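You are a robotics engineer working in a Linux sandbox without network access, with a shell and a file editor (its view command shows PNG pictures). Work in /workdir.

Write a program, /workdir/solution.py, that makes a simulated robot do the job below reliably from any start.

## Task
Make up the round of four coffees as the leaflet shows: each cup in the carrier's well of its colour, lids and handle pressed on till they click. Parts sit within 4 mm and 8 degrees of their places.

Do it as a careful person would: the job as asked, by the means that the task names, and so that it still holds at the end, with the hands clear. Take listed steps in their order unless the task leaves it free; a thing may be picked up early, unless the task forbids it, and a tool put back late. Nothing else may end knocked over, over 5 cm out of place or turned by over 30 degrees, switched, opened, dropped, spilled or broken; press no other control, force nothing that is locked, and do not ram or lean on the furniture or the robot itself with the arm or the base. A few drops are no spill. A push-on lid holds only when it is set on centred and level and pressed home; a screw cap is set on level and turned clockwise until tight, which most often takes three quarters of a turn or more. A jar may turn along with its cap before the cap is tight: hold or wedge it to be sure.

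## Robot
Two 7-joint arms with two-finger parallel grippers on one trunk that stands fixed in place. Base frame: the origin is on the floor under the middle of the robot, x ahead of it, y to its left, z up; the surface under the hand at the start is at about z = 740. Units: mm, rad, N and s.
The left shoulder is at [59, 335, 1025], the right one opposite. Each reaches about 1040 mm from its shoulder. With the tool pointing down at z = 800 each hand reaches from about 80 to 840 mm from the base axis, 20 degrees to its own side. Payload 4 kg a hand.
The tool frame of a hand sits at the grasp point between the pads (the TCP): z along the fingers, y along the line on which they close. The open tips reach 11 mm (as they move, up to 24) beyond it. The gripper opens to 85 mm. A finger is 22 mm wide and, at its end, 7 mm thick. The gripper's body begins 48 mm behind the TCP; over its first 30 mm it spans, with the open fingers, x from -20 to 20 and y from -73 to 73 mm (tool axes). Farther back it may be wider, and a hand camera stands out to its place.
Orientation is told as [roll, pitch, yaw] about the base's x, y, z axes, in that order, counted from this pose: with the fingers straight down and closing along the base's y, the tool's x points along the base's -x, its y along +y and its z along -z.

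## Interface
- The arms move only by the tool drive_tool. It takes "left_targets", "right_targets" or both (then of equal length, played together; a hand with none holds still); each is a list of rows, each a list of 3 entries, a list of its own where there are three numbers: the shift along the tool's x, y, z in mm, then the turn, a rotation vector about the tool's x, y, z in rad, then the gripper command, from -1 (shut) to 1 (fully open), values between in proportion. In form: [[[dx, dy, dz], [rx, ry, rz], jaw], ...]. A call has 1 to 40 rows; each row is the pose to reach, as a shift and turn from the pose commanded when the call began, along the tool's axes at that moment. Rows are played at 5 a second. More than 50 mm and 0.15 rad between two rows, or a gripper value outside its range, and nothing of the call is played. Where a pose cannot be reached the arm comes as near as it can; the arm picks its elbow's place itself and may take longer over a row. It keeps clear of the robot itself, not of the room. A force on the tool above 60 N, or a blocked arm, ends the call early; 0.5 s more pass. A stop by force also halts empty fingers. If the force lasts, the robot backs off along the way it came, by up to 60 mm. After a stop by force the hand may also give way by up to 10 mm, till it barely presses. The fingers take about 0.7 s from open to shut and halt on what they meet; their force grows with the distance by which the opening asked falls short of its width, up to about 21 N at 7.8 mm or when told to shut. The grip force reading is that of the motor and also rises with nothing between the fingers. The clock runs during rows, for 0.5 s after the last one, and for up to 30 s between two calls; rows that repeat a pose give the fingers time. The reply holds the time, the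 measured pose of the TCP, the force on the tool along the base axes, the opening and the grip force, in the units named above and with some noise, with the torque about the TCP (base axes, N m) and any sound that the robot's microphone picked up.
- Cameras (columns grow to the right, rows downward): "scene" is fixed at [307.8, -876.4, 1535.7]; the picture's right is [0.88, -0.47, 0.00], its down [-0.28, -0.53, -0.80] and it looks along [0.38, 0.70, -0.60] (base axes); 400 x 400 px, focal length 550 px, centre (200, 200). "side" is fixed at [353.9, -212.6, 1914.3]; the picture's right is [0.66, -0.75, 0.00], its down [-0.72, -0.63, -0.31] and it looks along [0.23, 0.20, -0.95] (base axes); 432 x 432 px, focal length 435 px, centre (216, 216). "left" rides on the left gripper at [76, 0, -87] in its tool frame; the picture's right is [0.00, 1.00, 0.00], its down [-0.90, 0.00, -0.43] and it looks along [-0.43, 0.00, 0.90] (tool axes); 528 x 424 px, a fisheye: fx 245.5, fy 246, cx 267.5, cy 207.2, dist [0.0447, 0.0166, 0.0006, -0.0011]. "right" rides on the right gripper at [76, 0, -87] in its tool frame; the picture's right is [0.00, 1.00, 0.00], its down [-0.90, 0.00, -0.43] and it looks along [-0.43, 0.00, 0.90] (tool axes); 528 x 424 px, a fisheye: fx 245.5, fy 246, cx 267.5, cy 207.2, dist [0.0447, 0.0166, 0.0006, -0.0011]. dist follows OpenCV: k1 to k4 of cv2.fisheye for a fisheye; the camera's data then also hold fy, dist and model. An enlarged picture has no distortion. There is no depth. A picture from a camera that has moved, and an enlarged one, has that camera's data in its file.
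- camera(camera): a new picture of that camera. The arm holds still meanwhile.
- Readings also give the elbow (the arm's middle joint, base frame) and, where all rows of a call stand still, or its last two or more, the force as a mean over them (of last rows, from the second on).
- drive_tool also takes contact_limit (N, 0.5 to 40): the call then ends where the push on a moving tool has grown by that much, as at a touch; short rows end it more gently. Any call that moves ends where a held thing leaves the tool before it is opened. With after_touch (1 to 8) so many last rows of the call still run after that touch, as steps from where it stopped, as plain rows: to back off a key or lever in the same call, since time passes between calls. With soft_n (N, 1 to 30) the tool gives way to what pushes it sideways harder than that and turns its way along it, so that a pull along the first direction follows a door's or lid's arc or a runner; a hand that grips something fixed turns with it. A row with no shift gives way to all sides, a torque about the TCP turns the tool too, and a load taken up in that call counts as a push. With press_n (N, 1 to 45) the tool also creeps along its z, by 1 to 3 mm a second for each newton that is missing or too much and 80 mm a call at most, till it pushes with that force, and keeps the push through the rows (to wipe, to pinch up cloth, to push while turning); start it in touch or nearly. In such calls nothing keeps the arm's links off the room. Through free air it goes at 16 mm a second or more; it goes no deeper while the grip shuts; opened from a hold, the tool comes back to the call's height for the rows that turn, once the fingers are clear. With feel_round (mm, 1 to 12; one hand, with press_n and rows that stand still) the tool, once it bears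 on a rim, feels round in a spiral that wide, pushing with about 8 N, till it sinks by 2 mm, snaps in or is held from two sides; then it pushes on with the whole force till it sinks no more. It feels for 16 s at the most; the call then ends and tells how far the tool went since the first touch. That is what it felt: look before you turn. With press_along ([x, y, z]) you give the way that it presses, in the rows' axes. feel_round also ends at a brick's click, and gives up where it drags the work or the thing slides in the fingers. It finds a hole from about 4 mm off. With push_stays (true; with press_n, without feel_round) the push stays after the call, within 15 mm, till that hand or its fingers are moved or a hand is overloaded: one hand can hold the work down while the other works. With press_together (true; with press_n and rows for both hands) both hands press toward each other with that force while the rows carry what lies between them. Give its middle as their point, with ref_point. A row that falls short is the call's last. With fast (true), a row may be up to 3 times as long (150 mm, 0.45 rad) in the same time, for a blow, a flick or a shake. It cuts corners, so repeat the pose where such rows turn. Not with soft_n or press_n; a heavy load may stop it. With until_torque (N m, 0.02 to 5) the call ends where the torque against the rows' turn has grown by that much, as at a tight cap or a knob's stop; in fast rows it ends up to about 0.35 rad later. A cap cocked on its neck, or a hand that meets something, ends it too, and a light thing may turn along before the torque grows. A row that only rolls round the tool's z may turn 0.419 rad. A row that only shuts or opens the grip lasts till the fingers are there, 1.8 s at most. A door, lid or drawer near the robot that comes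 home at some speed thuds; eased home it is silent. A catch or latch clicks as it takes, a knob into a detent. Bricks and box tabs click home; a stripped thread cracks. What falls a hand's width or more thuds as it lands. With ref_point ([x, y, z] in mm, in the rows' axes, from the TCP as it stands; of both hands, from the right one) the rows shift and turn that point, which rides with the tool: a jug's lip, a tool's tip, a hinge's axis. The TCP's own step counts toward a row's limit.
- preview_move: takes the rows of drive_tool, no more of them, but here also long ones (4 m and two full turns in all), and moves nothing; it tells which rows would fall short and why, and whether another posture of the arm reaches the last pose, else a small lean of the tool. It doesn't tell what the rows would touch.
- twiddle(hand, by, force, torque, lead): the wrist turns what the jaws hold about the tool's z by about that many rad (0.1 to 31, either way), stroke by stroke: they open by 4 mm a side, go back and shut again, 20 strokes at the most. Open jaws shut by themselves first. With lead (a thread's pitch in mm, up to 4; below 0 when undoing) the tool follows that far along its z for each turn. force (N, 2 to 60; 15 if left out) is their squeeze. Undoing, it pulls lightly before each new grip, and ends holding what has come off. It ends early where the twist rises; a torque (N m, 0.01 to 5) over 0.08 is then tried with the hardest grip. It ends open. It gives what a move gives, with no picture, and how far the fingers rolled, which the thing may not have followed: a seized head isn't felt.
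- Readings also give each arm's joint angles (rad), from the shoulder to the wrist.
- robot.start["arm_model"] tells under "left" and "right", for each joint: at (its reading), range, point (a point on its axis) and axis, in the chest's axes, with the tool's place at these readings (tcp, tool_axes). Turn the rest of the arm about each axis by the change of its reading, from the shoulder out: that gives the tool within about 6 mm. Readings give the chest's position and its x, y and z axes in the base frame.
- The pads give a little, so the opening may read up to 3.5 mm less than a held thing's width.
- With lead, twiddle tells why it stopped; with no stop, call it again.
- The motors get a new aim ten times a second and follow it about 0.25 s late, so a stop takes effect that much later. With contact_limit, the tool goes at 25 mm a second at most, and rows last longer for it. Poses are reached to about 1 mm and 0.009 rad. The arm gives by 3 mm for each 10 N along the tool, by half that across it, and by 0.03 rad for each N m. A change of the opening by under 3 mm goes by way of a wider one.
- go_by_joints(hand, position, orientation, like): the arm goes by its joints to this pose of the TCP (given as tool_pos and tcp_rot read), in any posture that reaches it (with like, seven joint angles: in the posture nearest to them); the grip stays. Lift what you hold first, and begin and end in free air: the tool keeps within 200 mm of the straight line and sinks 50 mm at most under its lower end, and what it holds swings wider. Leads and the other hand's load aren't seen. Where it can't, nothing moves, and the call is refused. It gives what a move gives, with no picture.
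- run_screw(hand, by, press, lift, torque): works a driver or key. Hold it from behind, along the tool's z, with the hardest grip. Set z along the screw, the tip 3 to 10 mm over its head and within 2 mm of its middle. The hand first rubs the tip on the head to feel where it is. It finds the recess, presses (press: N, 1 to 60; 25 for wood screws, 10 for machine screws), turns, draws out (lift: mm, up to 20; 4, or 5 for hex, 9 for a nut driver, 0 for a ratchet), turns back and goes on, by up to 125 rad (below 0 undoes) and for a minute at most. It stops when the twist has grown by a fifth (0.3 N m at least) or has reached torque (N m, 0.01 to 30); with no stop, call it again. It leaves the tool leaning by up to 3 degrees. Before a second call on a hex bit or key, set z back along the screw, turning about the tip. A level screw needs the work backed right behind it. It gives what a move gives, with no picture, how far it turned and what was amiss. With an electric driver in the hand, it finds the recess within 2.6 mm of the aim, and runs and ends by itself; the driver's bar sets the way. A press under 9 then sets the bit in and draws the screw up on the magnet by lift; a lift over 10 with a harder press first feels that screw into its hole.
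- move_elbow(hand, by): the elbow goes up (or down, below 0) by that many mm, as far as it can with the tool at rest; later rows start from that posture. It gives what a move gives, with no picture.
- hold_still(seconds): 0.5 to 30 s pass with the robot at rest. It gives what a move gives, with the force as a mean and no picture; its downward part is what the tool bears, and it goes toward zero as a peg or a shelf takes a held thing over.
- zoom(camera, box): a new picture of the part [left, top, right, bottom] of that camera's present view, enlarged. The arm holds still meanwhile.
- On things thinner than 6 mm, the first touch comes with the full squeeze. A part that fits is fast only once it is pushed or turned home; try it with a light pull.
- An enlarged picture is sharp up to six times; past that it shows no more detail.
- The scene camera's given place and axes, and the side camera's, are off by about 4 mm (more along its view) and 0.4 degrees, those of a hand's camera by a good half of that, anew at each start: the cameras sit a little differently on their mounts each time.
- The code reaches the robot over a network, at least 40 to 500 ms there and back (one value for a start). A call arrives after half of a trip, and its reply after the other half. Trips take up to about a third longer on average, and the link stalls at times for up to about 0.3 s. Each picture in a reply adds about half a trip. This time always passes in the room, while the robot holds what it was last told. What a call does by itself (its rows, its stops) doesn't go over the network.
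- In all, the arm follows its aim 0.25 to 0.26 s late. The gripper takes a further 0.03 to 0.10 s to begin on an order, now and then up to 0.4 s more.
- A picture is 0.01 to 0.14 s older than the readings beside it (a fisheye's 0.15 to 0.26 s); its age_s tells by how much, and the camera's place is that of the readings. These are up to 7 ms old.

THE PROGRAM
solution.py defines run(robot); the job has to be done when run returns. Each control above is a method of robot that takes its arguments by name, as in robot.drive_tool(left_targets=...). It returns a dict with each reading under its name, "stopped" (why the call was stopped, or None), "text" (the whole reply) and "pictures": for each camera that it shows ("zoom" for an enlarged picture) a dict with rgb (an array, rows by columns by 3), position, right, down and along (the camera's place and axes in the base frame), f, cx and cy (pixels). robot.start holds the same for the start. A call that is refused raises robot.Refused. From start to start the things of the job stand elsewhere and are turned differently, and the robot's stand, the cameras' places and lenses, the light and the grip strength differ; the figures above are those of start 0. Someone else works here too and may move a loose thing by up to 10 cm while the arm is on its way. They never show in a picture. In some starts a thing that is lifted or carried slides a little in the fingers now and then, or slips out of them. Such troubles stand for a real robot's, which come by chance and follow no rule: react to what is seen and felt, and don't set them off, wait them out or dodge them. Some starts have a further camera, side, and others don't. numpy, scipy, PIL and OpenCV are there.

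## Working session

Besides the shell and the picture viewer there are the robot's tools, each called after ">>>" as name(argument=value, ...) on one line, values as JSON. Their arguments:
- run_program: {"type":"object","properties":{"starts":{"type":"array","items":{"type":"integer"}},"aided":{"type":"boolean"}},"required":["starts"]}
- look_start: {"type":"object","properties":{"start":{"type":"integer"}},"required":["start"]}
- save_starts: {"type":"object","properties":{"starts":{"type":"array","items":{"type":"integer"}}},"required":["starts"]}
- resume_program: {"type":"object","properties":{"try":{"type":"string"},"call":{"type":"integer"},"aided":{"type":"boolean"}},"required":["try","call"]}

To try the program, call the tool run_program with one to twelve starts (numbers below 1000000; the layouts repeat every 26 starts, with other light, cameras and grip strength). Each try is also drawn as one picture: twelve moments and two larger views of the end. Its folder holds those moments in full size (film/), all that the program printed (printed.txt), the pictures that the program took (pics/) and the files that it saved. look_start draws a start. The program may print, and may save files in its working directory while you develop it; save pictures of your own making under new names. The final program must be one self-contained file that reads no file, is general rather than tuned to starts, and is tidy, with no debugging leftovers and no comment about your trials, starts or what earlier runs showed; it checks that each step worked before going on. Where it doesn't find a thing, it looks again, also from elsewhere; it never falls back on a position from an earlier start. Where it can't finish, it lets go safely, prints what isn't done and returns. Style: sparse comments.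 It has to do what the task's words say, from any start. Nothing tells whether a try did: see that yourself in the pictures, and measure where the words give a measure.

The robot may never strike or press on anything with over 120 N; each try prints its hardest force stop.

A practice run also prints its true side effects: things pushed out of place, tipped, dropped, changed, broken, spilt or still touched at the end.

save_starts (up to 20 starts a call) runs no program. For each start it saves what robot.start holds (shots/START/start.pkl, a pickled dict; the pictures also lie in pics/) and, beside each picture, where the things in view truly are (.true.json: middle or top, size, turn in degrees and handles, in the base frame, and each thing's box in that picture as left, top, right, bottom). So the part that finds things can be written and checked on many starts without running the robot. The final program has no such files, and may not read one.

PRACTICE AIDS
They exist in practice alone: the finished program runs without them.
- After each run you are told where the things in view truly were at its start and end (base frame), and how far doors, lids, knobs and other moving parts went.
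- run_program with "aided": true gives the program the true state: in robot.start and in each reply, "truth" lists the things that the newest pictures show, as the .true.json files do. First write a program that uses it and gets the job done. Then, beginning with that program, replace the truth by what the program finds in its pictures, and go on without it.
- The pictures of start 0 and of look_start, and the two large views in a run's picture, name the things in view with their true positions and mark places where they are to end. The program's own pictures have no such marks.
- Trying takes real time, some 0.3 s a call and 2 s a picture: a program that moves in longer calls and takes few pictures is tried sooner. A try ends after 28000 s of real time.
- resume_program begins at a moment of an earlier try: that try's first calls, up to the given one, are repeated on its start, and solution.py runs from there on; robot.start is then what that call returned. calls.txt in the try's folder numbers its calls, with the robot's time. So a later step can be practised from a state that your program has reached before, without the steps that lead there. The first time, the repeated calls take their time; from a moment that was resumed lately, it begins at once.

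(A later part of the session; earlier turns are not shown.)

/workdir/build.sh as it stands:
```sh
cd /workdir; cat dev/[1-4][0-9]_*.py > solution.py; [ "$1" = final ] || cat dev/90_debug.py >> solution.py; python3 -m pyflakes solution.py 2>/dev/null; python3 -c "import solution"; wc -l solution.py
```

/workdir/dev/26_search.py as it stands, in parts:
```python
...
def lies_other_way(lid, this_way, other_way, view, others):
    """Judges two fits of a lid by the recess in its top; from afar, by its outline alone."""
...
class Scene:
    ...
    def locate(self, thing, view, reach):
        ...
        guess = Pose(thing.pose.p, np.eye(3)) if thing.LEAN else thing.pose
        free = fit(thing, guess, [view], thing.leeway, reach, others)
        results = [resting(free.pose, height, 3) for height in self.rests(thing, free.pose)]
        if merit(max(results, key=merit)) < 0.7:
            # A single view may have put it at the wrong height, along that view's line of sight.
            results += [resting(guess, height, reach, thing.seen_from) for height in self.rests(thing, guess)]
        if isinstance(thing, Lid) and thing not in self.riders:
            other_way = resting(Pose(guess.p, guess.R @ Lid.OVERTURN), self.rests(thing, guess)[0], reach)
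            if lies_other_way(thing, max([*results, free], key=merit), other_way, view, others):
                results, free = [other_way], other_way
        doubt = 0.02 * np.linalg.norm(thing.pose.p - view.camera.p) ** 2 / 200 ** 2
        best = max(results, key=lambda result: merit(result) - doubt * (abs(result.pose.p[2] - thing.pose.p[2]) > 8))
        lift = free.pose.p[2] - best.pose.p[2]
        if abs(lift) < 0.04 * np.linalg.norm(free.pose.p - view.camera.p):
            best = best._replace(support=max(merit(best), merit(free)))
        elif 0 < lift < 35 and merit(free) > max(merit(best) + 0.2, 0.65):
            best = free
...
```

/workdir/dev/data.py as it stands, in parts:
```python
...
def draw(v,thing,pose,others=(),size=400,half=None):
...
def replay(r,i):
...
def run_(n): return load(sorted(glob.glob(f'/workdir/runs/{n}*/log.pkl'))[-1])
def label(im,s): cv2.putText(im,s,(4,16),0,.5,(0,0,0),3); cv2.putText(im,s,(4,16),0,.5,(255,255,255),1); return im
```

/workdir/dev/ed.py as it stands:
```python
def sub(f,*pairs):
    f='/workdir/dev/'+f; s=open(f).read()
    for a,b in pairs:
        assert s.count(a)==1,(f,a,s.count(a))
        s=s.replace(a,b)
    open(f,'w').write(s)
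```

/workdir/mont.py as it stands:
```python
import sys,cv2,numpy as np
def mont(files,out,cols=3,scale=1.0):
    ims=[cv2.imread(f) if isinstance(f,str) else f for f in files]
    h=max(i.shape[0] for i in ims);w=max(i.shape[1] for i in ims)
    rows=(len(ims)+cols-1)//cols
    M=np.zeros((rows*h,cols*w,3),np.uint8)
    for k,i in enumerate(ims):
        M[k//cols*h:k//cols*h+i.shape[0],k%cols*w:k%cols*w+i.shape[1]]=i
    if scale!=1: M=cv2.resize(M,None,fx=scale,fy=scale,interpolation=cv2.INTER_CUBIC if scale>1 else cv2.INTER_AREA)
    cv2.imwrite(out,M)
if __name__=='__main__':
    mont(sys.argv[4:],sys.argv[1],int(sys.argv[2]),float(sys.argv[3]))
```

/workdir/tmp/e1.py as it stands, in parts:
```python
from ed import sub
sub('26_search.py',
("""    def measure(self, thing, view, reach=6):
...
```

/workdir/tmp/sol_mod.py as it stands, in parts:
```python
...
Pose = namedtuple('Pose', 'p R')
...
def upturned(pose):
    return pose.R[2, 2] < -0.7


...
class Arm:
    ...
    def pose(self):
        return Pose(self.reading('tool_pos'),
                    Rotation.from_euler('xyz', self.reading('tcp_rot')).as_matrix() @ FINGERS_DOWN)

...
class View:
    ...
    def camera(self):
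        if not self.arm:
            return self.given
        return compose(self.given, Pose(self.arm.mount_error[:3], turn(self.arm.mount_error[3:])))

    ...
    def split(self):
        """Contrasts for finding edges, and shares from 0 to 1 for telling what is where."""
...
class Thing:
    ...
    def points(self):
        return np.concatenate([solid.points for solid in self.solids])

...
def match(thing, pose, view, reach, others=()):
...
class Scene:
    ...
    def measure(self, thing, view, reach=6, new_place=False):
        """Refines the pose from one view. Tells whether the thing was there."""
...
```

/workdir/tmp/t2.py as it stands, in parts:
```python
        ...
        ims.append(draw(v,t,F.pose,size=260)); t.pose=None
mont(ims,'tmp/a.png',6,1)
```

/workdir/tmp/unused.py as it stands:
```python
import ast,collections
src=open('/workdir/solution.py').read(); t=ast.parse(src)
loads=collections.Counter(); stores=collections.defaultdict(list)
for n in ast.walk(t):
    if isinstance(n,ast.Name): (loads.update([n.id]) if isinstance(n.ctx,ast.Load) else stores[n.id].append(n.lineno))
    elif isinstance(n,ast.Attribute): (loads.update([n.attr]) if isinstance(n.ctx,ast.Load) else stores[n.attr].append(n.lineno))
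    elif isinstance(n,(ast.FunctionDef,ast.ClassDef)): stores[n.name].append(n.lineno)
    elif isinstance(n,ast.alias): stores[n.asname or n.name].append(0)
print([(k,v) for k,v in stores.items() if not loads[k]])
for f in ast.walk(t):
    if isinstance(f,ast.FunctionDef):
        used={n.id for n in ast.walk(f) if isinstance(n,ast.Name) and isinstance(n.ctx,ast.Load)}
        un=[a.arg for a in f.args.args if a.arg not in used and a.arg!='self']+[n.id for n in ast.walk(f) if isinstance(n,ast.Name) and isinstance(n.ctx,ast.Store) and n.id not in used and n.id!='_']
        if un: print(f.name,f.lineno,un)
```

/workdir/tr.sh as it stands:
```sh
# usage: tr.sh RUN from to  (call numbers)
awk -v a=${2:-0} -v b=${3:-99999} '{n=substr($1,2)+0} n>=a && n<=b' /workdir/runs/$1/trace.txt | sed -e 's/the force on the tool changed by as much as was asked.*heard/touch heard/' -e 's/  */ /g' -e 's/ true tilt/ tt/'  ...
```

```bash
cd /workdir && export PYTHONPATH=dev:tmp:$PYTHONPATH OMP_NUM_THREADS=1 OPENBLAS_NUM_THREADS=1; timeout 500 python3 tmp/f2.py 067 | grep -v "^067.*'hover', 'upright', 'believed up', 'WRONG'"
```

```text
067_start105 51 ('far', 'truly up', 'believed upright', 'WRONG') d 253 err 4.2
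067_start105 54 ('close', 'truly up', 'believed upright', 'lost') d 127 err 0.9
067_start105 56 ('far', 'truly up', 'believed upright', 'WRONG') d 439 err 19.8
067_start105 64 ('close', 'upright', 'believed up', 'lost') d 127 err 0.2
067_start118 50 ('far', 'truly up', 'believed upright', 'WRONG') d 277 err 4.6
067_start118 67 ('close', 'truly up', 'believed upright', 'lost') d 127 err 2.2
067_start131 54 ('hover', 'truly up', 'believed upright', 'lost') d 194 err 3.0
067_start131 55 ('close', 'truly up', 'believed upright', 'lost') d 114 err 3.0
067_start131 55 ('close', 'truly up', 'believed up', 'lost') d 114 err 3.0
067_start131 56 ('hover', 'truly up', 'believed upright', 'lost') d 200 err 3.0
067_start131 56 ('hover', 'truly up', 'believed up', 'lost') d 200 err 3.0
067_start131 57 ('far', 'truly up', 'believed upright', 'WRONG') d 261 err 2.8
067_start131 58 ('hover', 'truly up', 'believed upright', 'lost') d 209 err 1.1
067_start131 70 ('close', 'truly up', 'believed upright', 'lost') d 127 err 0.6
067_start141 51 ('far', 'truly up', 'believed upright', 'WRONG') d 262 err 3.5
067_start141 57 ('close', 'truly up', 'believed upright', 'lost') d 126 err 0.6
067_start141 58 ('far', 'truly up', 'believed upright', 'WRONG') d 365 err 4.9
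067_start141 68 ('close', 'truly up', 'believed upright', 'lost') d 126 err 0.6
067_start43 60 ('far', 'truly up', 'believed upright', 'WRONG') d 245 err 2.8
067_start43 65 ('far', 'truly up', 'believed upright', 'WRONG') d 413 err 4.0
067_start43 69 ('far', 'truly up', 'believed upright', 'WRONG') d 383 err 1.8
067_start43 78 ('close', 'truly up', 'believed upright', 'lost') d 128 err 0.3
067_start44 49 ('close', 'truly up', 'believed upright', 'lost') d 127 err 0.8
067_start44 51 ('far', 'truly up', 'believed upright', 'WRONG') d 389 err 1.0
067_start44 52 ('hover', 'truly up', 'believed upright', 'lost') d 192 err 0.6
067_start44 53 ('close', 'truly up', 'believed upright', 'lost') d 109 err 1.3
067_start44 53 ('close', 'truly up', 'believed up', 'lost') d 109 err 1.3
067_start44 54 ('hover', 'truly up', 'believed upright', 'lost') d 199 err 1.3
067_start44 54 ('hover', 'truly up', 'believed up', 'lost') d 199 err 1.3
('close', 'truly up', 'believed up', 'lost') 2
('close', 'truly up', 'believed up', 'right') 14
('close', 'truly up', 'believed upright', 'lost') 9
('close', 'truly up', 'believed upright', 'right') 7
('close', 'upright', 'believed up', 'lost') 1
('close', 'upright', 'believed up', 'right') 42
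('close', 'upright', 'believed upright', 'right') 43
('far', 'truly up', 'believed up', 'right') 23
('far', 'truly up', 'believed upright', 'WRONG') 10
('far', 'truly up', 'believed upright', 'lost') 2
('far', 'truly up', 'believed upright', 'right') 11
('far', 'upright', 'believed upright', 'right') 165
('hover', 'truly up', 'believed up', 'lost') 2
('hover', 'truly up', 'believed up', 'right') 37
('hover', 'truly up', 'believed upright', 'lost') 5
('hover', 'truly up', 'believed upright', 'right') 34
('hover', 'upright', 'believed up', 'WRONG') 5
('hover', 'upright', 'believed up', 'right') 69
('hover', 'upright', 'believed upright', 'right') 74
```

```bash
cd /workdir && export PYTHONPATH=dev:tmp:$PYTHONPATH OMP_NUM_THREADS=1 OPENBLAS_NUM_THREADS=1; cat > tmp/f3.py <<'E'
from data import *
ims=[]; old=S.lies_other_way
def spy(lid,a,b,v,others):
    up=(b if upturned(a.pose) else a).pose; f=match(lid,up,v,2,others); w=f.weights[np.linalg.norm(f.points[:,:2],axis=1)<20.3]
    print(f'   this {a.support:.2f}/{a.count} z {a.pose.p[2]:.1f} other {b.support:.2f}/{b.count} recess {w.mean() if len(w) else -1:.2f}/{len(w)}')
    ims.append(label(draw(v,lid,a.pose,others,300),tag+' this')); ims.append(label(draw(v,lid,b.pose,others,300),'other'))
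    return old(lid,a,b,v,others)
S.lies_other_way=spy
for a_ in sys.argv[1:]:
    name,idx=a_.split(':'); r=run_(name)
    for i in map(int,idx.split(',')):
        sc,a,v=replay(r,i); tag=f'{name[9:]} {i}'
        t=min((t for t in v.truth if 'lid' in t['name'] and t['tilt']>170),key=lambda t:np.linalg.norm(t['centre']-v.camera.p))
        lid=min(sc.lids,key=lambda x:np.linalg.norm(x.pose.p-t['centre'])); lid.pose=Pose(lid.pose.p,np.eye(3)); lid.seen_from=v.camera.p
        print(name,i); sc.measure(lid,v)
mont(ims,'tmp/a.png',6)
E
python3 tmp/f3.py 067_start105:54 067_start141:57,68 067_start131:55,58 067_start44:53; W=150 sh tr.sh 067_start141 340 377 | grep -v seated
```

```text
067_start105 54
   this 0.49/93 z 756.3 other 0.87/75 recess 0.83/23
067_start141 57
   this 0.49/94 z 756.4 other 0.88/72 recess 0.78/23
067_start141 68
   this 0.45/92 z 751.8 other 0.93/73 recess 0.61/23
067_start131 55
   this 0.48/97 z 757.1 other 0.46/70 recess 0.00/24
067_start131 58
   this 0.56/86 z 753.1 other 1.00/72 recess 0.50/22
067_start44 53
   this 0.50/101 z 757.1 other 0.50/70 recess 0.00/25
[341 568s]  row 6 (right hand): touch  (584.6 -56.1 816.2) F (-0.2 -0.6 -0.2) open 57.1
[341 568s] inserted (-0.2 -1.5 1.4)
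[342 570s]  row 7 (right hand): touch heard: snap (585.4 -55.4 814.9) F (0.1 0.4 1.5) open 56.6
[343 571s] pressed True (584.5 -55.9 814.9) F (1.3 -0.2 2.8)
[344 573s] jaw 70.0 -> 70.1 grip 0.1 (584.2 -56.2 814.4) F (-0.8 -0.1 -0.4)
[344 573s] == cover cpu 16
[347 578s] at right (599 -243 850) yaw (-135) tilt (0) j (-0.4 1.0 -1.1 1.4 0.9 1.3 -0.0)
[349 580s] pic 53 right
[349 580s] measure True sup 0.89/71 lid (600.1 -240.3 747.8) tilt 180.0 ERR (0.1 -0.3 -0.2) tt 180 yaw -18.0
[349 580s] SETBACK the lid lies the other way up
[350 582s] == cover cpu 16
[352 584s] at right (600 -240 850) yaw (-124) tilt (0) j (-0.4 1.1 -1.1 1.4 1.0 1.3 0.1)
[354 585s] pic 54 right
[354 585s] measure True sup 0.82/71 lid (600.1 -239.8 747.8) tilt 180.0 ERR (0.1 0.2 -0.2) tt 180 yaw -18.0
[354 585s] measure True sup 0.95/57 lid (500.5 -46.7 747.8) tilt 180.0 ERR (0.5 -1.7 -0.2) tt 180 yaw 173.0
[358 593s] pic 55 right
[358 593s] measure False sup 0.00/73 lid (600.1 -239.8 747.8) tilt 180.0 ERR (27.1 87.2 -0.2)!! tt 180 yaw -18.0
[358 593s] measure False sup 0.00/73 lid (600.1 -239.8 747.8) tilt 180.0 ERR (27.1 87.2 -0.2)!! tt 180 yaw -18.0
[358 593s] measure False sup 0.19/62 lid (488.1 -171.8 747.8) tilt 0.0 ERR (-11.9 -126.8 -0.2)!! tt 180 yaw 173.0
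[358 593s] measure False sup 0.23/44 lid (484.1 -195.8 747.8) tilt 0.0 ERR (-15.9 -150.8 -0.2)!! tt 180 yaw 173.0
[358 593s] measure False sup 0.22/46 lid (500.1 -191.8 747.8) tilt 0.0 ERR (0.1 -146.8 -0.2)!! tt 180 yaw 173.0
[358 593s] measure False sup 0.03/82 lid (636.1 -235.8 747.8) tilt 0.0 ERR (63.1 91.2 -0.2)!! tt 180 yaw -18.0
[358 593s] find lid False 
[358 593s] SETBACK the lid is not where it was
[360 598s] == cover cpu 17
[362 600s] at right (500 -47 850) yaw (-158) tilt (0) j (0.1 0.9 -0.9 1.5 0.7 1.1 -0.7)
[364 602s] pic 56 right
[364 602s] measure True sup 1.00/71 lid (500.5 -45.2 747.8) tilt 180.0 ERR (0.5 -0.2 -0.2) tt 180 yaw 173.0
[364 602s] measure False sup 0.00/68 lid (600.1 -239.8 747.8) tilt 180.0 ERR (27.1 87.2 -0.2)!! tt 180 yaw -18.0
[364 602s] measure False sup 0.00/68 lid (600.1 -239.8 747.8) tilt 180.0 ERR (27.1 87.2 -0.2)!! tt 180 yaw -18.0
[364 602s] measure True sup 0.95/63 lid (573.3 -327.5 747.8) tilt 180.0 ERR (0.3 -0.5 -0.2) tt 180 yaw -18.0
[364 602s] find lid True (573.3 -327.5 747.8)
[368 610s] pic 57 right
[368 610s] measure True sup 0.88/72 lid (500.6 -45.8 747.8) tilt 180.0 ERR (0.6 -0.8 -0.2) tt 180 yaw 173.0
[374 618s] jaw 0 -> 57.1 grip 33.8 (501.0 -46.2 760.0) F (0.2 0.4 -0.5)
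[377 623s] pic 58 right
[377 623s] hold sup 1.00/53 (-0.0 0.1 11.5) open 57.1 lid (500.9 -45.7 842.3) tilt 180.0 ERR (-0.1 0.3 0.3) tt 180 yaw 173.0
[377 623s] == turn_over right cpu 18
```

View /workdir/tmp/a.png

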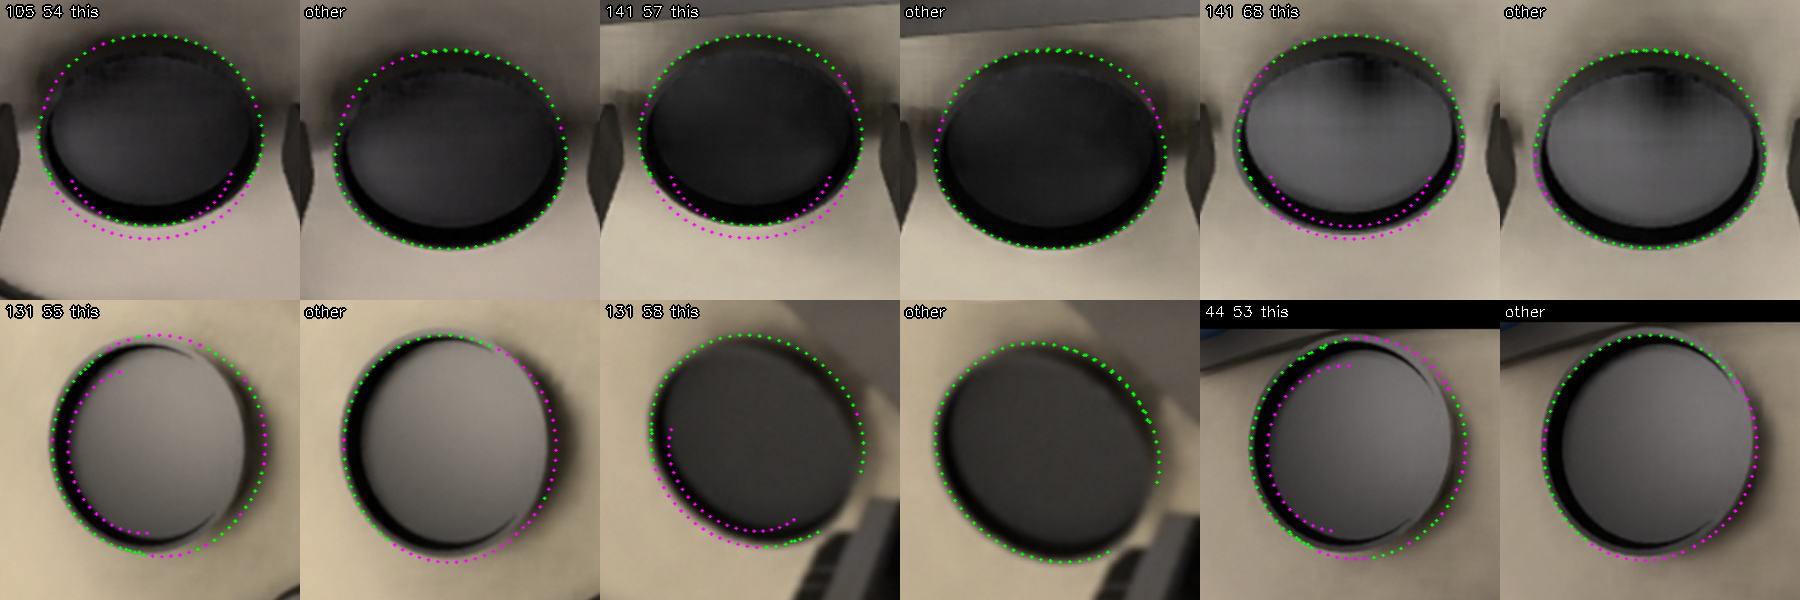

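```bash
cd /workdir && export PYTHONPATH=dev:tmp:$PYTHONPATH OMP_NUM_THREADS=1 OPENBLAS_NUM_THREADS=1; python3 - <<'E'
from ed import sub
sub('26_search.py',("lies_other_way(thing, max([*results, free], key=merit), other_way","lies_other_way(thing, max(results, key=merit), other_way"))
E
timeout 500 python3 tmp/f2.py 067 036_start2 | grep -v "^067.*'hover', 'upright', 'believed up', 'WRONG'\|^0.*'far'"; sh build.sh final; python3 tmp/unused.py; awk 'length>120' solution.py; grep -n "open(\|pickle\|truth\|trace.txt" solution.py; cp solution.py bak/solution_068.py; mkdir -p bak/dev068 && cp dev/[1-4][0-9]_*.py bak/dev068/
```

```text
067_start131 54 ('hover', 'truly up', 'believed upright', 'lost') d 194 err 3.0
067_start131 55 ('close', 'truly up', 'believed upright', 'lost') d 114 err 3.0
067_start131 55 ('close', 'truly up', 'believed up', 'lost') d 114 err 3.0
067_start131 56 ('hover', 'truly up', 'believed upright', 'lost') d 200 err 3.0
067_start131 56 ('hover', 'truly up', 'believed up', 'lost') d 200 err 3.0
067_start44 52 ('hover', 'truly up', 'believed upright', 'lost') d 192 err 0.6
067_start44 53 ('close', 'truly up', 'believed upright', 'lost') d 109 err 1.3
067_start44 53 ('close', 'truly up', 'believed up', 'lost') d 109 err 1.3
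067_start44 54 ('hover', 'truly up', 'believed upright', 'lost') d 199 err 1.3
067_start44 54 ('hover', 'truly up', 'believed up', 'lost') d 199 err 1.3
('close', 'truly up', 'believed up', 'lost') 2
('close', 'truly up', 'believed up', 'right') 15
('close', 'truly up', 'believed upright', 'lost') 2
('close', 'truly up', 'believed upright', 'right') 15
('close', 'upright', 'believed up', 'right') 46
('close', 'upright', 'believed upright', 'right') 46
('far', 'truly up', 'believed up', 'right') 25
('far', 'truly up', 'believed upright', 'WRONG') 4
('far', 'truly up', 'believed upright', 'lost') 2
('far', 'truly up', 'believed upright', 'right') 19
('far', 'upright', 'believed upright', 'WRONG') 2
('far', 'upright', 'believed upright', 'right') 178
('hover', 'truly up', 'believed up', 'lost') 2
('hover', 'truly up', 'believed up', 'right') 42
('hover', 'truly up', 'believed upright', 'lost') 4
('hover', 'truly up', 'believed upright', 'right') 40
('hover', 'upright', 'believed up', 'WRONG') 3
('hover', 'upright', 'believed up', 'right') 77
('hover', 'upright', 'believed upright', 'right') 80
1684 solution.py
[('run', [1673]), ('_', [273, 907, 1186, 809, 1563])]
perches 489 ['scene']
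merges_with 493 ['other']
```

```bash
cd /workdir; cmp solution.py bak/solution_068.py && echo same; wc -l solution.py; grep -n "def lies_other_way" -A45 solution.py
```

```text
same
1684 solution.py
772:def lies_other_way(lid, this_way, other_way, view, others):
773-    """Judges two fits of a lid by the recess in its top; from afar, by its outline alone."""
774-    upright = (other_way if upturned(this_way.pose) else this_way).pose
775-    found = match(lid, upright, view, 2, others)
776-    recess = found.weights[np.linalg.norm(found.points[:, :2], axis=1) < lid.RECESS + 1]
777-    if len(recess) < 11 or np.linalg.norm(upright.p - view.camera.p) > 240:
778-        return merit(this_way) < lid.LEAST_SUPPORT and merit(other_way) > 0.78
779-    return (recess.mean() > 0.25) == upturned(this_way.pose) and merit(other_way) > lid.LEAST_SUPPORT
780-
781-
782-def candidates(thing, spots, views, count):
783-    """The likeliest poses of a thing, well apart, with their scores."""
784-    turns = len(thing.stances)
785-    poses, scores = Pose(spots, np.tile(thing.stances[turns // 2], (len(spots), 1, 1))), np.ones(len(spots))
786-    for stage, probes in enumerate(thing.marks + thing.turned_marks):
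787-        if stage == len(thing.marks):
788-            best = np.argsort(-scores)[:40000 // turns]
789-            poses = Pose(np.repeat(poses.p[best], turns, 0), np.tile(thing.stances, (len(best), 1, 1)))
790-            scores = np.repeat(np.sqrt(scores[best]), turns)
791-        if len(scores):
792-            scores = scores * rate(probes, poses, views)
793-            keep = scores > max(0.25 * scores.max(), 0.32 * 0.4 ** stage)
794-            poses, scores = pick(poses, keep), scores[keep]
795-    found = []
796-    while len(found) < count and scores.any():
797-        best = scores.argmax()
798-        found.append((pick(poses, best), scores[best]))
799-        scores = scores * (np.linalg.norm(poses.p - poses.p[best], axis=1) > 16)
800-    return found
801-
802-
803-class Scene:
804-    """What is known about the things on the table."""
805-
806-    def __init__(self):
807-        self.table = NOMINAL_TABLE
808-        self.carrier, self.leaflet, self.handle = Carrier('carrier'), Leaflet('leaflet'), Handle('handle')
809-        self.cups, self.lids = [Cup(colour) for colour in COLOURS], [Lid('lid') for _ in COLOURS]
810-        self.things = [self.carrier, self.leaflet, *self.cups, *self.lids, self.handle]
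811-        self.riders, self.views = [], []
812-
813-    def others(self, *things):
814-        return [other for other in self.things if other.pose and other not in things]
815-
816-    def put(self, thing, pose):
817-        """Notes a new pose; what stands on the carrier goes along with it."""
```

>>> run_program(starts=[147,148,149,150,151,152,153,154,155,156,157,158])

```text
start 147: the program ran to its end; ended at 516 s after 395 calls; force stops 0; side effects: none; picture: runs/068_start147/film.png
truly, at the start (base frame, mm): cup carrier middle [486.0, 55.0, 755.0], turned 109.0 degrees; red espresso cup middle [744.0, 174.0, 767.0], turned 171.0 degrees; green espresso cup middle [533.0, 415.0, 785.0], turned 11.0 degrees; blue espresso cup middle [640.0, 208.0, 769.0], turned -11.0 degrees; yellow espresso cup middle [596.0, 309.0, 785.0], turned 171.0 degrees; espresso lid middle [697.0, 191.0, 748.0], turned -15.0 degrees; espresso lid middle [824.0, -223.0, 748.0], turned 106.0 degrees; espresso lid middle [720.0, 97.0, 748.0], turned -99.0 degrees; espresso lid middle [713.0, 2.0, 748.0], turned -145.0 degrees; carrier handle middle [582.0, -140.0, 748.0], turned -36.0 degrees
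truly, at the end (base frame, mm): cup carrier middle [486.0, 55.0, 755.0], turned 109.0 degrees; red espresso cup middle [456.0, -2.0, 774.0], turned 148.0 degrees; green espresso cup middle [428.0, 84.0, 774.0], turned -38.0 degrees; blue espresso cup middle [544.0, 27.0, 774.0], turned -34.0 degrees; yellow espresso cup middle [514.0, 113.0, 774.0], turned 147.0 degrees; espresso lid middle [428.0, 84.0, 803.0], turned -37.0 degrees; espresso lid middle [514.0, 113.0, 803.0], turned 142.0 degrees; espresso lid middle [544.0, 27.0, 803.0], turned -111.0 degrees; espresso lid middle [456.0, -2.0, 803.0], turned -156.0 degrees; carrier handle middle [486.0, 55.0, 811.0], turned 109.0 degrees; ring burr middle [525.0, -775.0, 751.0], turned -90.0 degrees
Trying again: the handle has moved.
The round is made up.

start 148: the program ran to its end; ended at 561 s after 382 calls; force stops 0; side effects: none; picture: runs/068_start148/film.png
truly, at the start (base frame, mm): cup carrier middle [642.0, -19.0, 755.0], turned -33.0 degrees; red espresso cup middle [652.0, 210.0, 785.0], turned 22.0 degrees; green espresso cup middle [767.0, 245.0, 767.0], turned -25.0 degrees; blue espresso cup middle [561.0, 222.0, 785.0], turned 124.0 degrees; yellow espresso cup middle [476.0, 114.0, 767.0], turned -167.0 degrees; espresso lid middle [749.0, -418.0, 748.0], turned -73.0 degrees; espresso lid middle [724.0, -222.0, 748.0], turned 81.0 degrees; espresso lid middle [554.0, -224.0, 748.0], turned 153.0 degrees; espresso lid middle [546.0, -384.0, 748.0], turned 107.0 degrees; carrier handle middle [415.0, -168.0, 748.0], turned -3.0 degrees
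truly, at the end (base frame, mm): cup carrier middle [641.0, -20.0, 755.0], turned -33.0 degrees; red espresso cup middle [629.0, 44.0, 774.0], turned 11.0 degrees; green espresso cup middle [704.0, -7.0, 774.0], turned -47.0 degrees; blue espresso cup middle [577.0, -33.0, 774.0], turned 102.0 degrees; yellow espresso cup middle [655.0, -82.0, 774.0], turned 167.0 degrees; espresso lid middle [577.0, -33.0, 803.0], turned -40.0 degrees; espresso lid middle [655.0, -82.0, 803.0], turned 90.0 degrees; espresso lid middle [704.0, -7.0, 803.0], turned 142.0 degrees; espresso lid middle [629.0, 44.0, 803.0], turned 155.0 degrees; carrier handle middle [641.0, -20.0, 811.0], turned -33.0 degrees
The round is made up.

start 149: the program ran to its end; ended at 504 s after 373 calls; force stops 0; side effects: none; picture: runs/068_start149/film.png
truly, at the start (base frame, mm): cup carrier middle [496.0, 137.0, 755.0], turned 107.0 degrees; red espresso cup middle [734.0, 86.0, 767.0], turned -27.0 degrees; green espresso cup middle [576.0, 313.0, 785.0], turned 65.0 degrees; blue espresso cup middle [681.0, 353.0, 785.0], turned 73.0 degrees; yellow espresso cup middle [727.0, 178.0, 767.0], turned -106.0 degrees; espresso lid middle [640.0, -40.0, 748.0], turned -103.0 degrees; espresso lid middle [642.0, -194.0, 748.0], turned -85.0 degrees; espresso lid middle [743.0, -58.0, 748.0], turned -45.0 degrees; espresso lid middle [879.0, -190.0, 748.0], turned 176.0 degrees; carrier handle middle [525.0, -58.0, 748.0], turned -2.0 degrees
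truly, at the end (base frame, mm): cup carrier middle [496.0, 137.0, 755.0], turned 107.0 degrees; red espresso cup middle [464.0, 80.0, 774.0], turned -36.0 degrees; green espresso cup middle [439.0, 168.0, 774.0], turned 50.0 degrees; blue espresso cup middle [552.0, 107.0, 774.0], turned 50.0 degrees; yellow espresso cup middle [525.0, 194.0, 774.0], turned -104.0 degrees; espresso lid middle [439.0, 168.0, 803.0], turned -81.0 degrees; espresso lid middle [464.0, 80.0, 803.0], turned -52.0 degrees; espresso lid middle [552.0, 107.0, 803.0], turned -22.0 degrees; espresso lid middle [525.0, 194.0, 803.0], turned -173.0 degrees; carrier handle middle [496.0, 137.0, 811.0], turned 107.0 degrees; ring burr middle [525.0, -725.0, 751.0], turned -90.0 degrees
The round is made up.

start 150: the program ran to its end; ended at 554 s after 392 calls; force stops 0; side effects: none; picture: runs/068_start150/film.png
truly, at the start (base frame, mm): cup carrier middle [661.0, -25.0, 755.0], turned -174.0 degrees; red espresso cup middle [497.0, 81.0, 767.0], turned -75.0 degrees; green espresso cup middle [490.0, 3.0, 767.0], turned -176.0 degrees; blue espresso cup middle [493.0, 164.0, 767.0], turned 162.0 degrees; yellow espresso cup middle [655.0, 237.0, 785.0], turned 51.0 degrees; espresso lid middle [459.0, -158.0, 748.0], turned -128.0 degrees; espresso lid middle [626.0, -407.0, 748.0], turned -93.0 degrees; espresso lid middle [801.0, -24.0, 748.0], turned -83.0 degrees; espresso lid middle [732.0, -270.0, 748.0], turned 170.0 degrees; carrier handle middle [612.0, -239.0, 748.0], turned -7.0 degrees
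truly, at the end (base frame, mm): cup carrier middle [661.0, -24.0, 755.0], turned -174.0 degrees; red espresso cup middle [712.0, -66.0, 774.0], turned -97.0 degrees; green espresso cup middle [619.0, -74.0, 774.0], turned 171.0 degrees; blue espresso cup middle [702.0, 27.0, 774.0], turned 138.0 degrees; yellow espresso cup middle [609.0, 15.0, 774.0], turned 28.0 degrees; espresso lid middle [702.0, 27.0, 803.0], turned -95.0 degrees; espresso lid middle [609.0, 15.0, 803.0], turned -48.0 degrees; espresso lid middle [712.0, -66.0, 803.0], turned -97.0 degrees; espresso lid middle [619.0, -74.0, 803.0], turned -168.0 degrees; carrier handle middle [661.0, -24.0, 811.0], turned 7.0 degrees
The round is made up.

start 151: the program ran to its end; ended at 541 s after 403 calls; force stops 0; side effects: none; picture: runs/068_start151/film.png
truly, at the start (base frame, mm): cup carrier middle [651.0, -43.0, 755.0], turned 144.0 degrees; red espresso cup middle [588.0, 222.0, 785.0], turned -81.0 degrees; green espresso cup middle [460.0, 230.0, 767.0], turned 127.0 degrees; blue espresso cup middle [471.0, 132.0, 767.0], turned 80.0 degrees; yellow espresso cup middle [546.0, 357.0, 767.0], turned 133.0 degrees; espresso lid middle [461.0, -118.0, 748.0], turned 40.0 degrees; espresso lid middle [547.0, -385.0, 748.0], turned -145.0 degrees; espresso lid middle [798.0, -340.0, 748.0], turned 7.0 degrees; espresso lid middle [643.0, -332.0, 748.0], turned -119.0 degrees; carrier handle middle [536.0, -255.0, 748.0], turned -1.0 degrees
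truly, at the end (base frame, mm): cup carrier middle [651.0, -43.0, 755.0], turned 144.0 degrees; red espresso cup middle [661.0, -107.0, 774.0], turned -136.0 degrees; green espresso cup middle [588.0, -54.0, 774.0], turned 105.0 degrees; blue espresso cup middle [715.0, -34.0, 774.0], turned 57.0 degrees; yellow espresso cup middle [640.0, 21.0, 774.0], turned 101.0 degrees; espresso lid middle [715.0, -34.0, 803.0], turned 75.0 degrees; espresso lid middle [588.0, -54.0, 803.0], turned -111.0 degrees; espresso lid middle [661.0, -107.0, 803.0], turned 30.0 degrees; espresso lid middle [640.0, 21.0, 803.0], turned -84.0 degrees; carrier handle middle [651.0, -43.0, 811.0], turned -36.0 degrees
The round is made up.

start 152: the program ran to its end; ended at 530 s after 366 calls; force stops 0; side effects: none; picture: runs/068_start152/film.png
truly, at the start (base frame, mm): cup carrier middle [499.0, -57.0, 755.0], turned -79.0 degrees; red espresso cup middle [757.0, 202.0, 767.0], turned 147.0 degrees; green espresso cup middle [649.0, 33.0, 767.0], turned -3.0 degrees; blue espresso cup middle [592.0, 170.0, 785.0], turned -33.0 degrees; yellow espresso cup middle [571.0, 266.0, 785.0], turned 59.0 degrees; espresso lid middle [670.0, -124.0, 748.0], turned 106.0 degrees; espresso lid middle [443.0, -257.0, 748.0], turned -13.0 degrees; espresso lid middle [735.0, -220.0, 748.0], turned 106.0 degrees; espresso lid middle [672.0, -361.0, 748.0], turned 56.0 degrees; carrier handle middle [543.0, -312.0, 748.0], turned -6.0 degrees
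truly, at the end (base frame, mm): cup carrier middle [499.0, -57.0, 755.0], turned -79.0 degrees; red espresso cup middle [536.0, -2.0, 774.0], turned 129.0 degrees; green espresso cup middle [554.0, -95.0, 774.0], turned -17.0 degrees; blue espresso cup middle [445.0, -21.0, 774.0], turned -51.0 degrees; yellow espresso cup middle [462.0, -111.0, 774.0], turned 15.0 degrees; espresso lid middle [445.0, -21.0, 803.0], turned 130.0 degrees; espresso lid middle [554.0, -95.0, 803.0], turned -2.0 degrees; espresso lid middle [536.0, -2.0, 803.0], turned 133.0 degrees; espresso lid middle [462.0, -111.0, 803.0], turned 91.0 degrees; carrier handle middle [499.0, -57.0, 811.0], turned 101.0 degrees
The round is made up.

start 153: the program ran to its end; ended at 576 s after 382 calls; force stops 0; side effects: none; picture: runs/068_start153/film.png
truly, at the start (base frame, mm): cup carrier middle [585.0, -26.0, 755.0], turned -72.0 degrees; red espresso cup middle [658.0, 237.0, 785.0], turned 157.0 degrees; green espresso cup middle [602.0, 351.0, 767.0], turned 41.0 degrees; blue espresso cup middle [799.0, 267.0, 767.0], turned 138.0 degrees; yellow espresso cup middle [510.0, 183.0, 767.0], turned 33.0 degrees; espresso lid middle [762.0, -21.0, 748.0], turned 167.0 degrees; espresso lid middle [770.0, -374.0, 748.0], turned -112.0 degrees; espresso lid middle [635.0, -420.0, 748.0], turned 175.0 degrees; espresso lid middle [770.0, -282.0, 748.0], turned 123.0 degrees; carrier handle middle [569.0, -289.0, 748.0], turned -28.0 degrees
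truly, at the end (base frame, mm): cup carrier middle [585.0, -26.0, 755.0], turned -72.0 degrees; red espresso cup middle [614.0, 31.0, 774.0], turned 134.0 degrees; green espresso cup middle [644.0, -54.0, 774.0], turned 6.0 degrees; blue espresso cup middle [527.0, 3.0, 774.0], turned 118.0 degrees; yellow espresso cup middle [555.0, -83.0, 774.0], turned 10.0 degrees; espresso lid middle [555.0, -83.0, 803.0], turned 144.0 degrees; espresso lid middle [614.0, 31.0, 803.0], turned -78.0 degrees; espresso lid middle [527.0, 3.0, 803.0], turned -136.0 degrees; espresso lid middle [644.0, -54.0, 803.0], turned 145.0 degrees; carrier handle middle [585.0, -26.0, 811.0], turned 108.0 degrees
The round is made up.

start 154: the program ran to its end; ended at 796 s after 454 calls; force stops 0; side effects: none; picture: runs/068_start154/film.png
truly, at the start (base frame, mm): cup carrier middle [630.0, -19.0, 757.0], turned 78.0 degrees; red espresso cup middle [446.0, -68.0, 767.0], turned 171.0 degrees; green espresso cup middle [617.0, 217.0, 785.0], turned -120.0 degrees; blue espresso cup middle [705.0, 218.0, 785.0], turned -177.0 degrees; yellow espresso cup middle [459.0, 38.0, 767.0], turned -141.0 degrees; espresso lid middle [718.0, -219.0, 748.0], turned 120.0 degrees; espresso lid middle [674.0, -459.0, 748.0], turned 160.0 degrees; espresso lid middle [438.0, -195.0, 748.0], turned -104.0 degrees; espresso lid middle [690.0, -315.0, 748.0], turned -6.0 degrees; carrier handle middle [553.0, -262.0, 748.0], turned -13.0 degrees
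truly, at the end (base frame, mm): cup carrier middle [629.0, -17.0, 757.0], turned 78.0 degrees; red espresso cup middle [574.0, -53.0, 775.0], turned 161.0 degrees; green espresso cup middle [592.0, 36.0, 776.0], turned -144.0 degrees; blue espresso cup middle [663.0, -72.0, 775.0], turned 167.0 degrees; yellow espresso cup middle [682.0, 17.0, 777.0], turned -128.0 degrees; espresso lid middle [574.0, -53.0, 803.0], turned 143.0 degrees; espresso lid middle [663.0, -72.0, 803.0], turned -166.0 degrees; espresso lid middle [682.0, 17.0, 805.0], turned -81.0 degrees; espresso lid middle [592.0, 35.0, 805.0], turned 27.0 degrees; carrier handle middle [629.0, -19.0, 812.0], turned 78.0 degrees
Trying again: the handle slipped out.
Trying again: the handle slipped out.
The round is made up.

start 155: the program ran to its end; ended at 536 s after 378 calls; force stops 0; side effects: none; picture: runs/068_start155/film.png
truly, at the start (base frame, mm): cup carrier middle [683.0, 79.0, 755.0], turned -87.0 degrees; red espresso cup middle [651.0, 240.0, 785.0], turned -13.0 degrees; green espresso cup middle [625.0, 370.0, 785.0], turned -166.0 degrees; blue espresso cup middle [510.0, 138.0, 767.0], turned -162.0 degrees; yellow espresso cup middle [535.0, 316.0, 767.0], turned -163.0 degrees; espresso lid middle [685.0, -102.0, 748.0], turned 104.0 degrees; espresso lid middle [697.0, -188.0, 748.0], turned -77.0 degrees; espresso lid middle [795.0, -157.0, 748.0], turned 83.0 degrees; espresso lid middle [825.0, -298.0, 748.0], turned -54.0 degrees; carrier handle middle [531.0, -170.0, 748.0], turned 24.0 degrees
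truly, at the end (base frame, mm): cup carrier middle [683.0, 80.0, 755.0], turned -87.0 degrees; red espresso cup middle [727.0, 128.0, 774.0], turned -23.0 degrees; green espresso cup middle [732.0, 37.0, 774.0], turned 160.0 degrees; blue espresso cup middle [636.0, 123.0, 774.0], turned -159.0 degrees; yellow espresso cup middle [640.0, 32.0, 774.0], turned 173.0 degrees; espresso lid middle [727.0, 128.0, 803.0], turned 71.0 degrees; espresso lid middle [732.0, 37.0, 803.0], turned -101.0 degrees; espresso lid middle [640.0, 32.0, 803.0], turned 102.0 degrees; espresso lid middle [636.0, 123.0, 803.0], turned -20.0 degrees; carrier handle middle [683.0, 80.0, 811.0], turned 93.0 degrees; ring burr middle [575.0, -775.0, 751.0], turned -90.0 degrees
The round is made up.

start 156: the program ran to its end; ended at 590 s after 404 calls; force stops 0; side effects: none; picture: runs/068_start156/film.png
truly, at the start (base frame, mm): cup carrier middle [672.0, 1.0, 755.0], turned -91.0 degrees; red espresso cup middle [800.0, 215.0, 767.0], turned -83.0 degrees; green espresso cup middle [601.0, 141.0, 767.0], turned -72.0 degrees; blue espresso cup middle [501.0, 34.0, 767.0], turned 42.0 degrees; yellow espresso cup middle [635.0, 320.0, 785.0], turned 62.0 degrees; espresso lid middle [772.0, -179.0, 748.0], turned -179.0 degrees; espresso lid middle [638.0, -220.0, 748.0], turned -32.0 degrees; espresso lid middle [748.0, -403.0, 748.0], turned -131.0 degrees; espresso lid middle [915.0, -268.0, 748.0], turned 106.0 degrees; carrier handle middle [488.0, -196.0, 748.0], turned 17.0 degrees
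truly, at the end (base frame, mm): cup carrier middle [672.0, 0.0, 755.0], turned -91.0 degrees; red espresso cup middle [718.0, 46.0, 774.0], turned -94.0 degrees; green espresso cup middle [716.0, -48.0, 774.0], turned -96.0 degrees; blue espresso cup middle [626.0, 48.0, 774.0], turned 30.0 degrees; yellow espresso cup middle [623.0, -45.0, 774.0], turned 31.0 degrees; espresso lid middle [626.0, 48.0, 803.0], turned -157.0 degrees; espresso lid middle [716.0, -48.0, 803.0], turned -32.0 degrees; espresso lid middle [623.0, -45.0, 803.0], turned -97.0 degrees; espresso lid middle [718.0, 46.0, 803.0], turned 151.0 degrees; carrier handle middle [672.0, 0.0, 811.0], turned 89.0 degrees; ring burr middle [575.0, -825.0, 751.0], turned -90.0 degrees
Trying again: the green cup is not where it was.
The round is made up.

start 157: the program ran to its end; ended at 586 s after 366 calls; force stops 0; side effects: none; picture: runs/068_start157/film.png
truly, at the start (base frame, mm): cup carrier middle [647.0, -42.0, 755.0], turned -70.0 degrees; red espresso cup middle [583.0, 150.0, 785.0], turned 171.0 degrees; green espresso cup middle [474.0, 59.0, 767.0], turned -165.0 degrees; blue espresso cup middle [481.0, 229.0, 767.0], turned -135.0 degrees; yellow espresso cup middle [600.0, 272.0, 785.0], turned -166.0 degrees; espresso lid middle [488.0, -341.0, 748.0], turned -77.0 degrees; espresso lid middle [735.0, -299.0, 748.0], turned -17.0 degrees; espresso lid middle [613.0, -252.0, 748.0], turned -139.0 degrees; espresso lid middle [869.0, -303.0, 748.0], turned 164.0 degrees; carrier handle middle [440.0, -135.0, 748.0], turned 38.0 degrees; leaflet middle [903.0, -18.0, 873.0], turned -89.0 degrees
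truly, at the end (base frame, mm): cup carrier middle [646.0, -43.0, 755.0], turned -70.0 degrees; red espresso cup middle [673.0, 17.0, 774.0], turned 162.0 degrees; green espresso cup middle [704.0, -70.0, 774.0], turned 174.0 degrees; blue espresso cup middle [587.0, -16.0, 774.0], turned -150.0 degrees; yellow espresso cup middle [618.0, -101.0, 774.0], turned -174.0 degrees; espresso lid middle [673.0, 17.0, 803.0], turned -66.0 degrees; espresso lid middle [618.0, -101.0, 803.0], turned 9.0 degrees; espresso lid middle [587.0, -16.0, 803.0], turned -116.0 degrees; espresso lid middle [704.0, -70.0, 803.0], turned -173.0 degrees; carrier handle middle [646.0, -43.0, 811.0], turned 111.0 degrees
The round is made up.

start 158: the program ran to its end; ended at 696 s after 405 calls; force stops 0; side effects: none; picture: runs/068_start158/film.png
truly, at the start (base frame, mm): cup carrier middle [598.0, 7.0, 755.0], turned -90.0 degrees; red espresso cup middle [479.0, 148.0, 767.0], turned -17.0 degrees; green espresso cup middle [744.0, 101.0, 767.0], turned 105.0 degrees; blue espresso cup middle [437.0, 16.0, 767.0], turned -154.0 degrees; yellow espresso cup middle [506.0, 399.0, 767.0], turned 178.0 degrees; espresso lid middle [788.0, -326.0, 748.0], turned 104.0 degrees; espresso lid middle [530.0, -361.0, 748.0], turned -1.0 degrees; espresso lid middle [741.0, -131.0, 748.0], turned 175.0 degrees; espresso lid middle [613.0, -188.0, 748.0], turned 141.0 degrees; carrier handle middle [445.0, -182.0, 748.0], turned -22.0 degrees
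truly, at the end (base frame, mm): cup carrier middle [597.0, 6.0, 755.0], turned -90.0 degrees; red espresso cup middle [643.0, 52.0, 774.0], turned -26.0 degrees; green espresso cup middle [644.0, -38.0, 774.0], turned 93.0 degrees; blue espresso cup middle [551.0, 51.0, 774.0], turned -142.0 degrees; yellow espresso cup middle [551.0, -41.0, 774.0], turned 134.0 degrees; espresso lid middle [643.0, 52.0, 803.0], turned 138.0 degrees; espresso lid middle [551.0, -41.0, 803.0], turned 33.0 degrees; espresso lid middle [644.0, -38.0, 803.0], turned -174.0 degrees; espresso lid middle [551.0, 51.0, 803.0], turned 163.0 degrees; carrier handle middle [597.0, 6.0, 811.0], turned 91.0 degrees; ring burr middle [525.0, -825.0, 751.0], turned -90.0 degrees
Trying again: the handle slipped out.
Trying again: the right arm fell short.
The round is made up.
```

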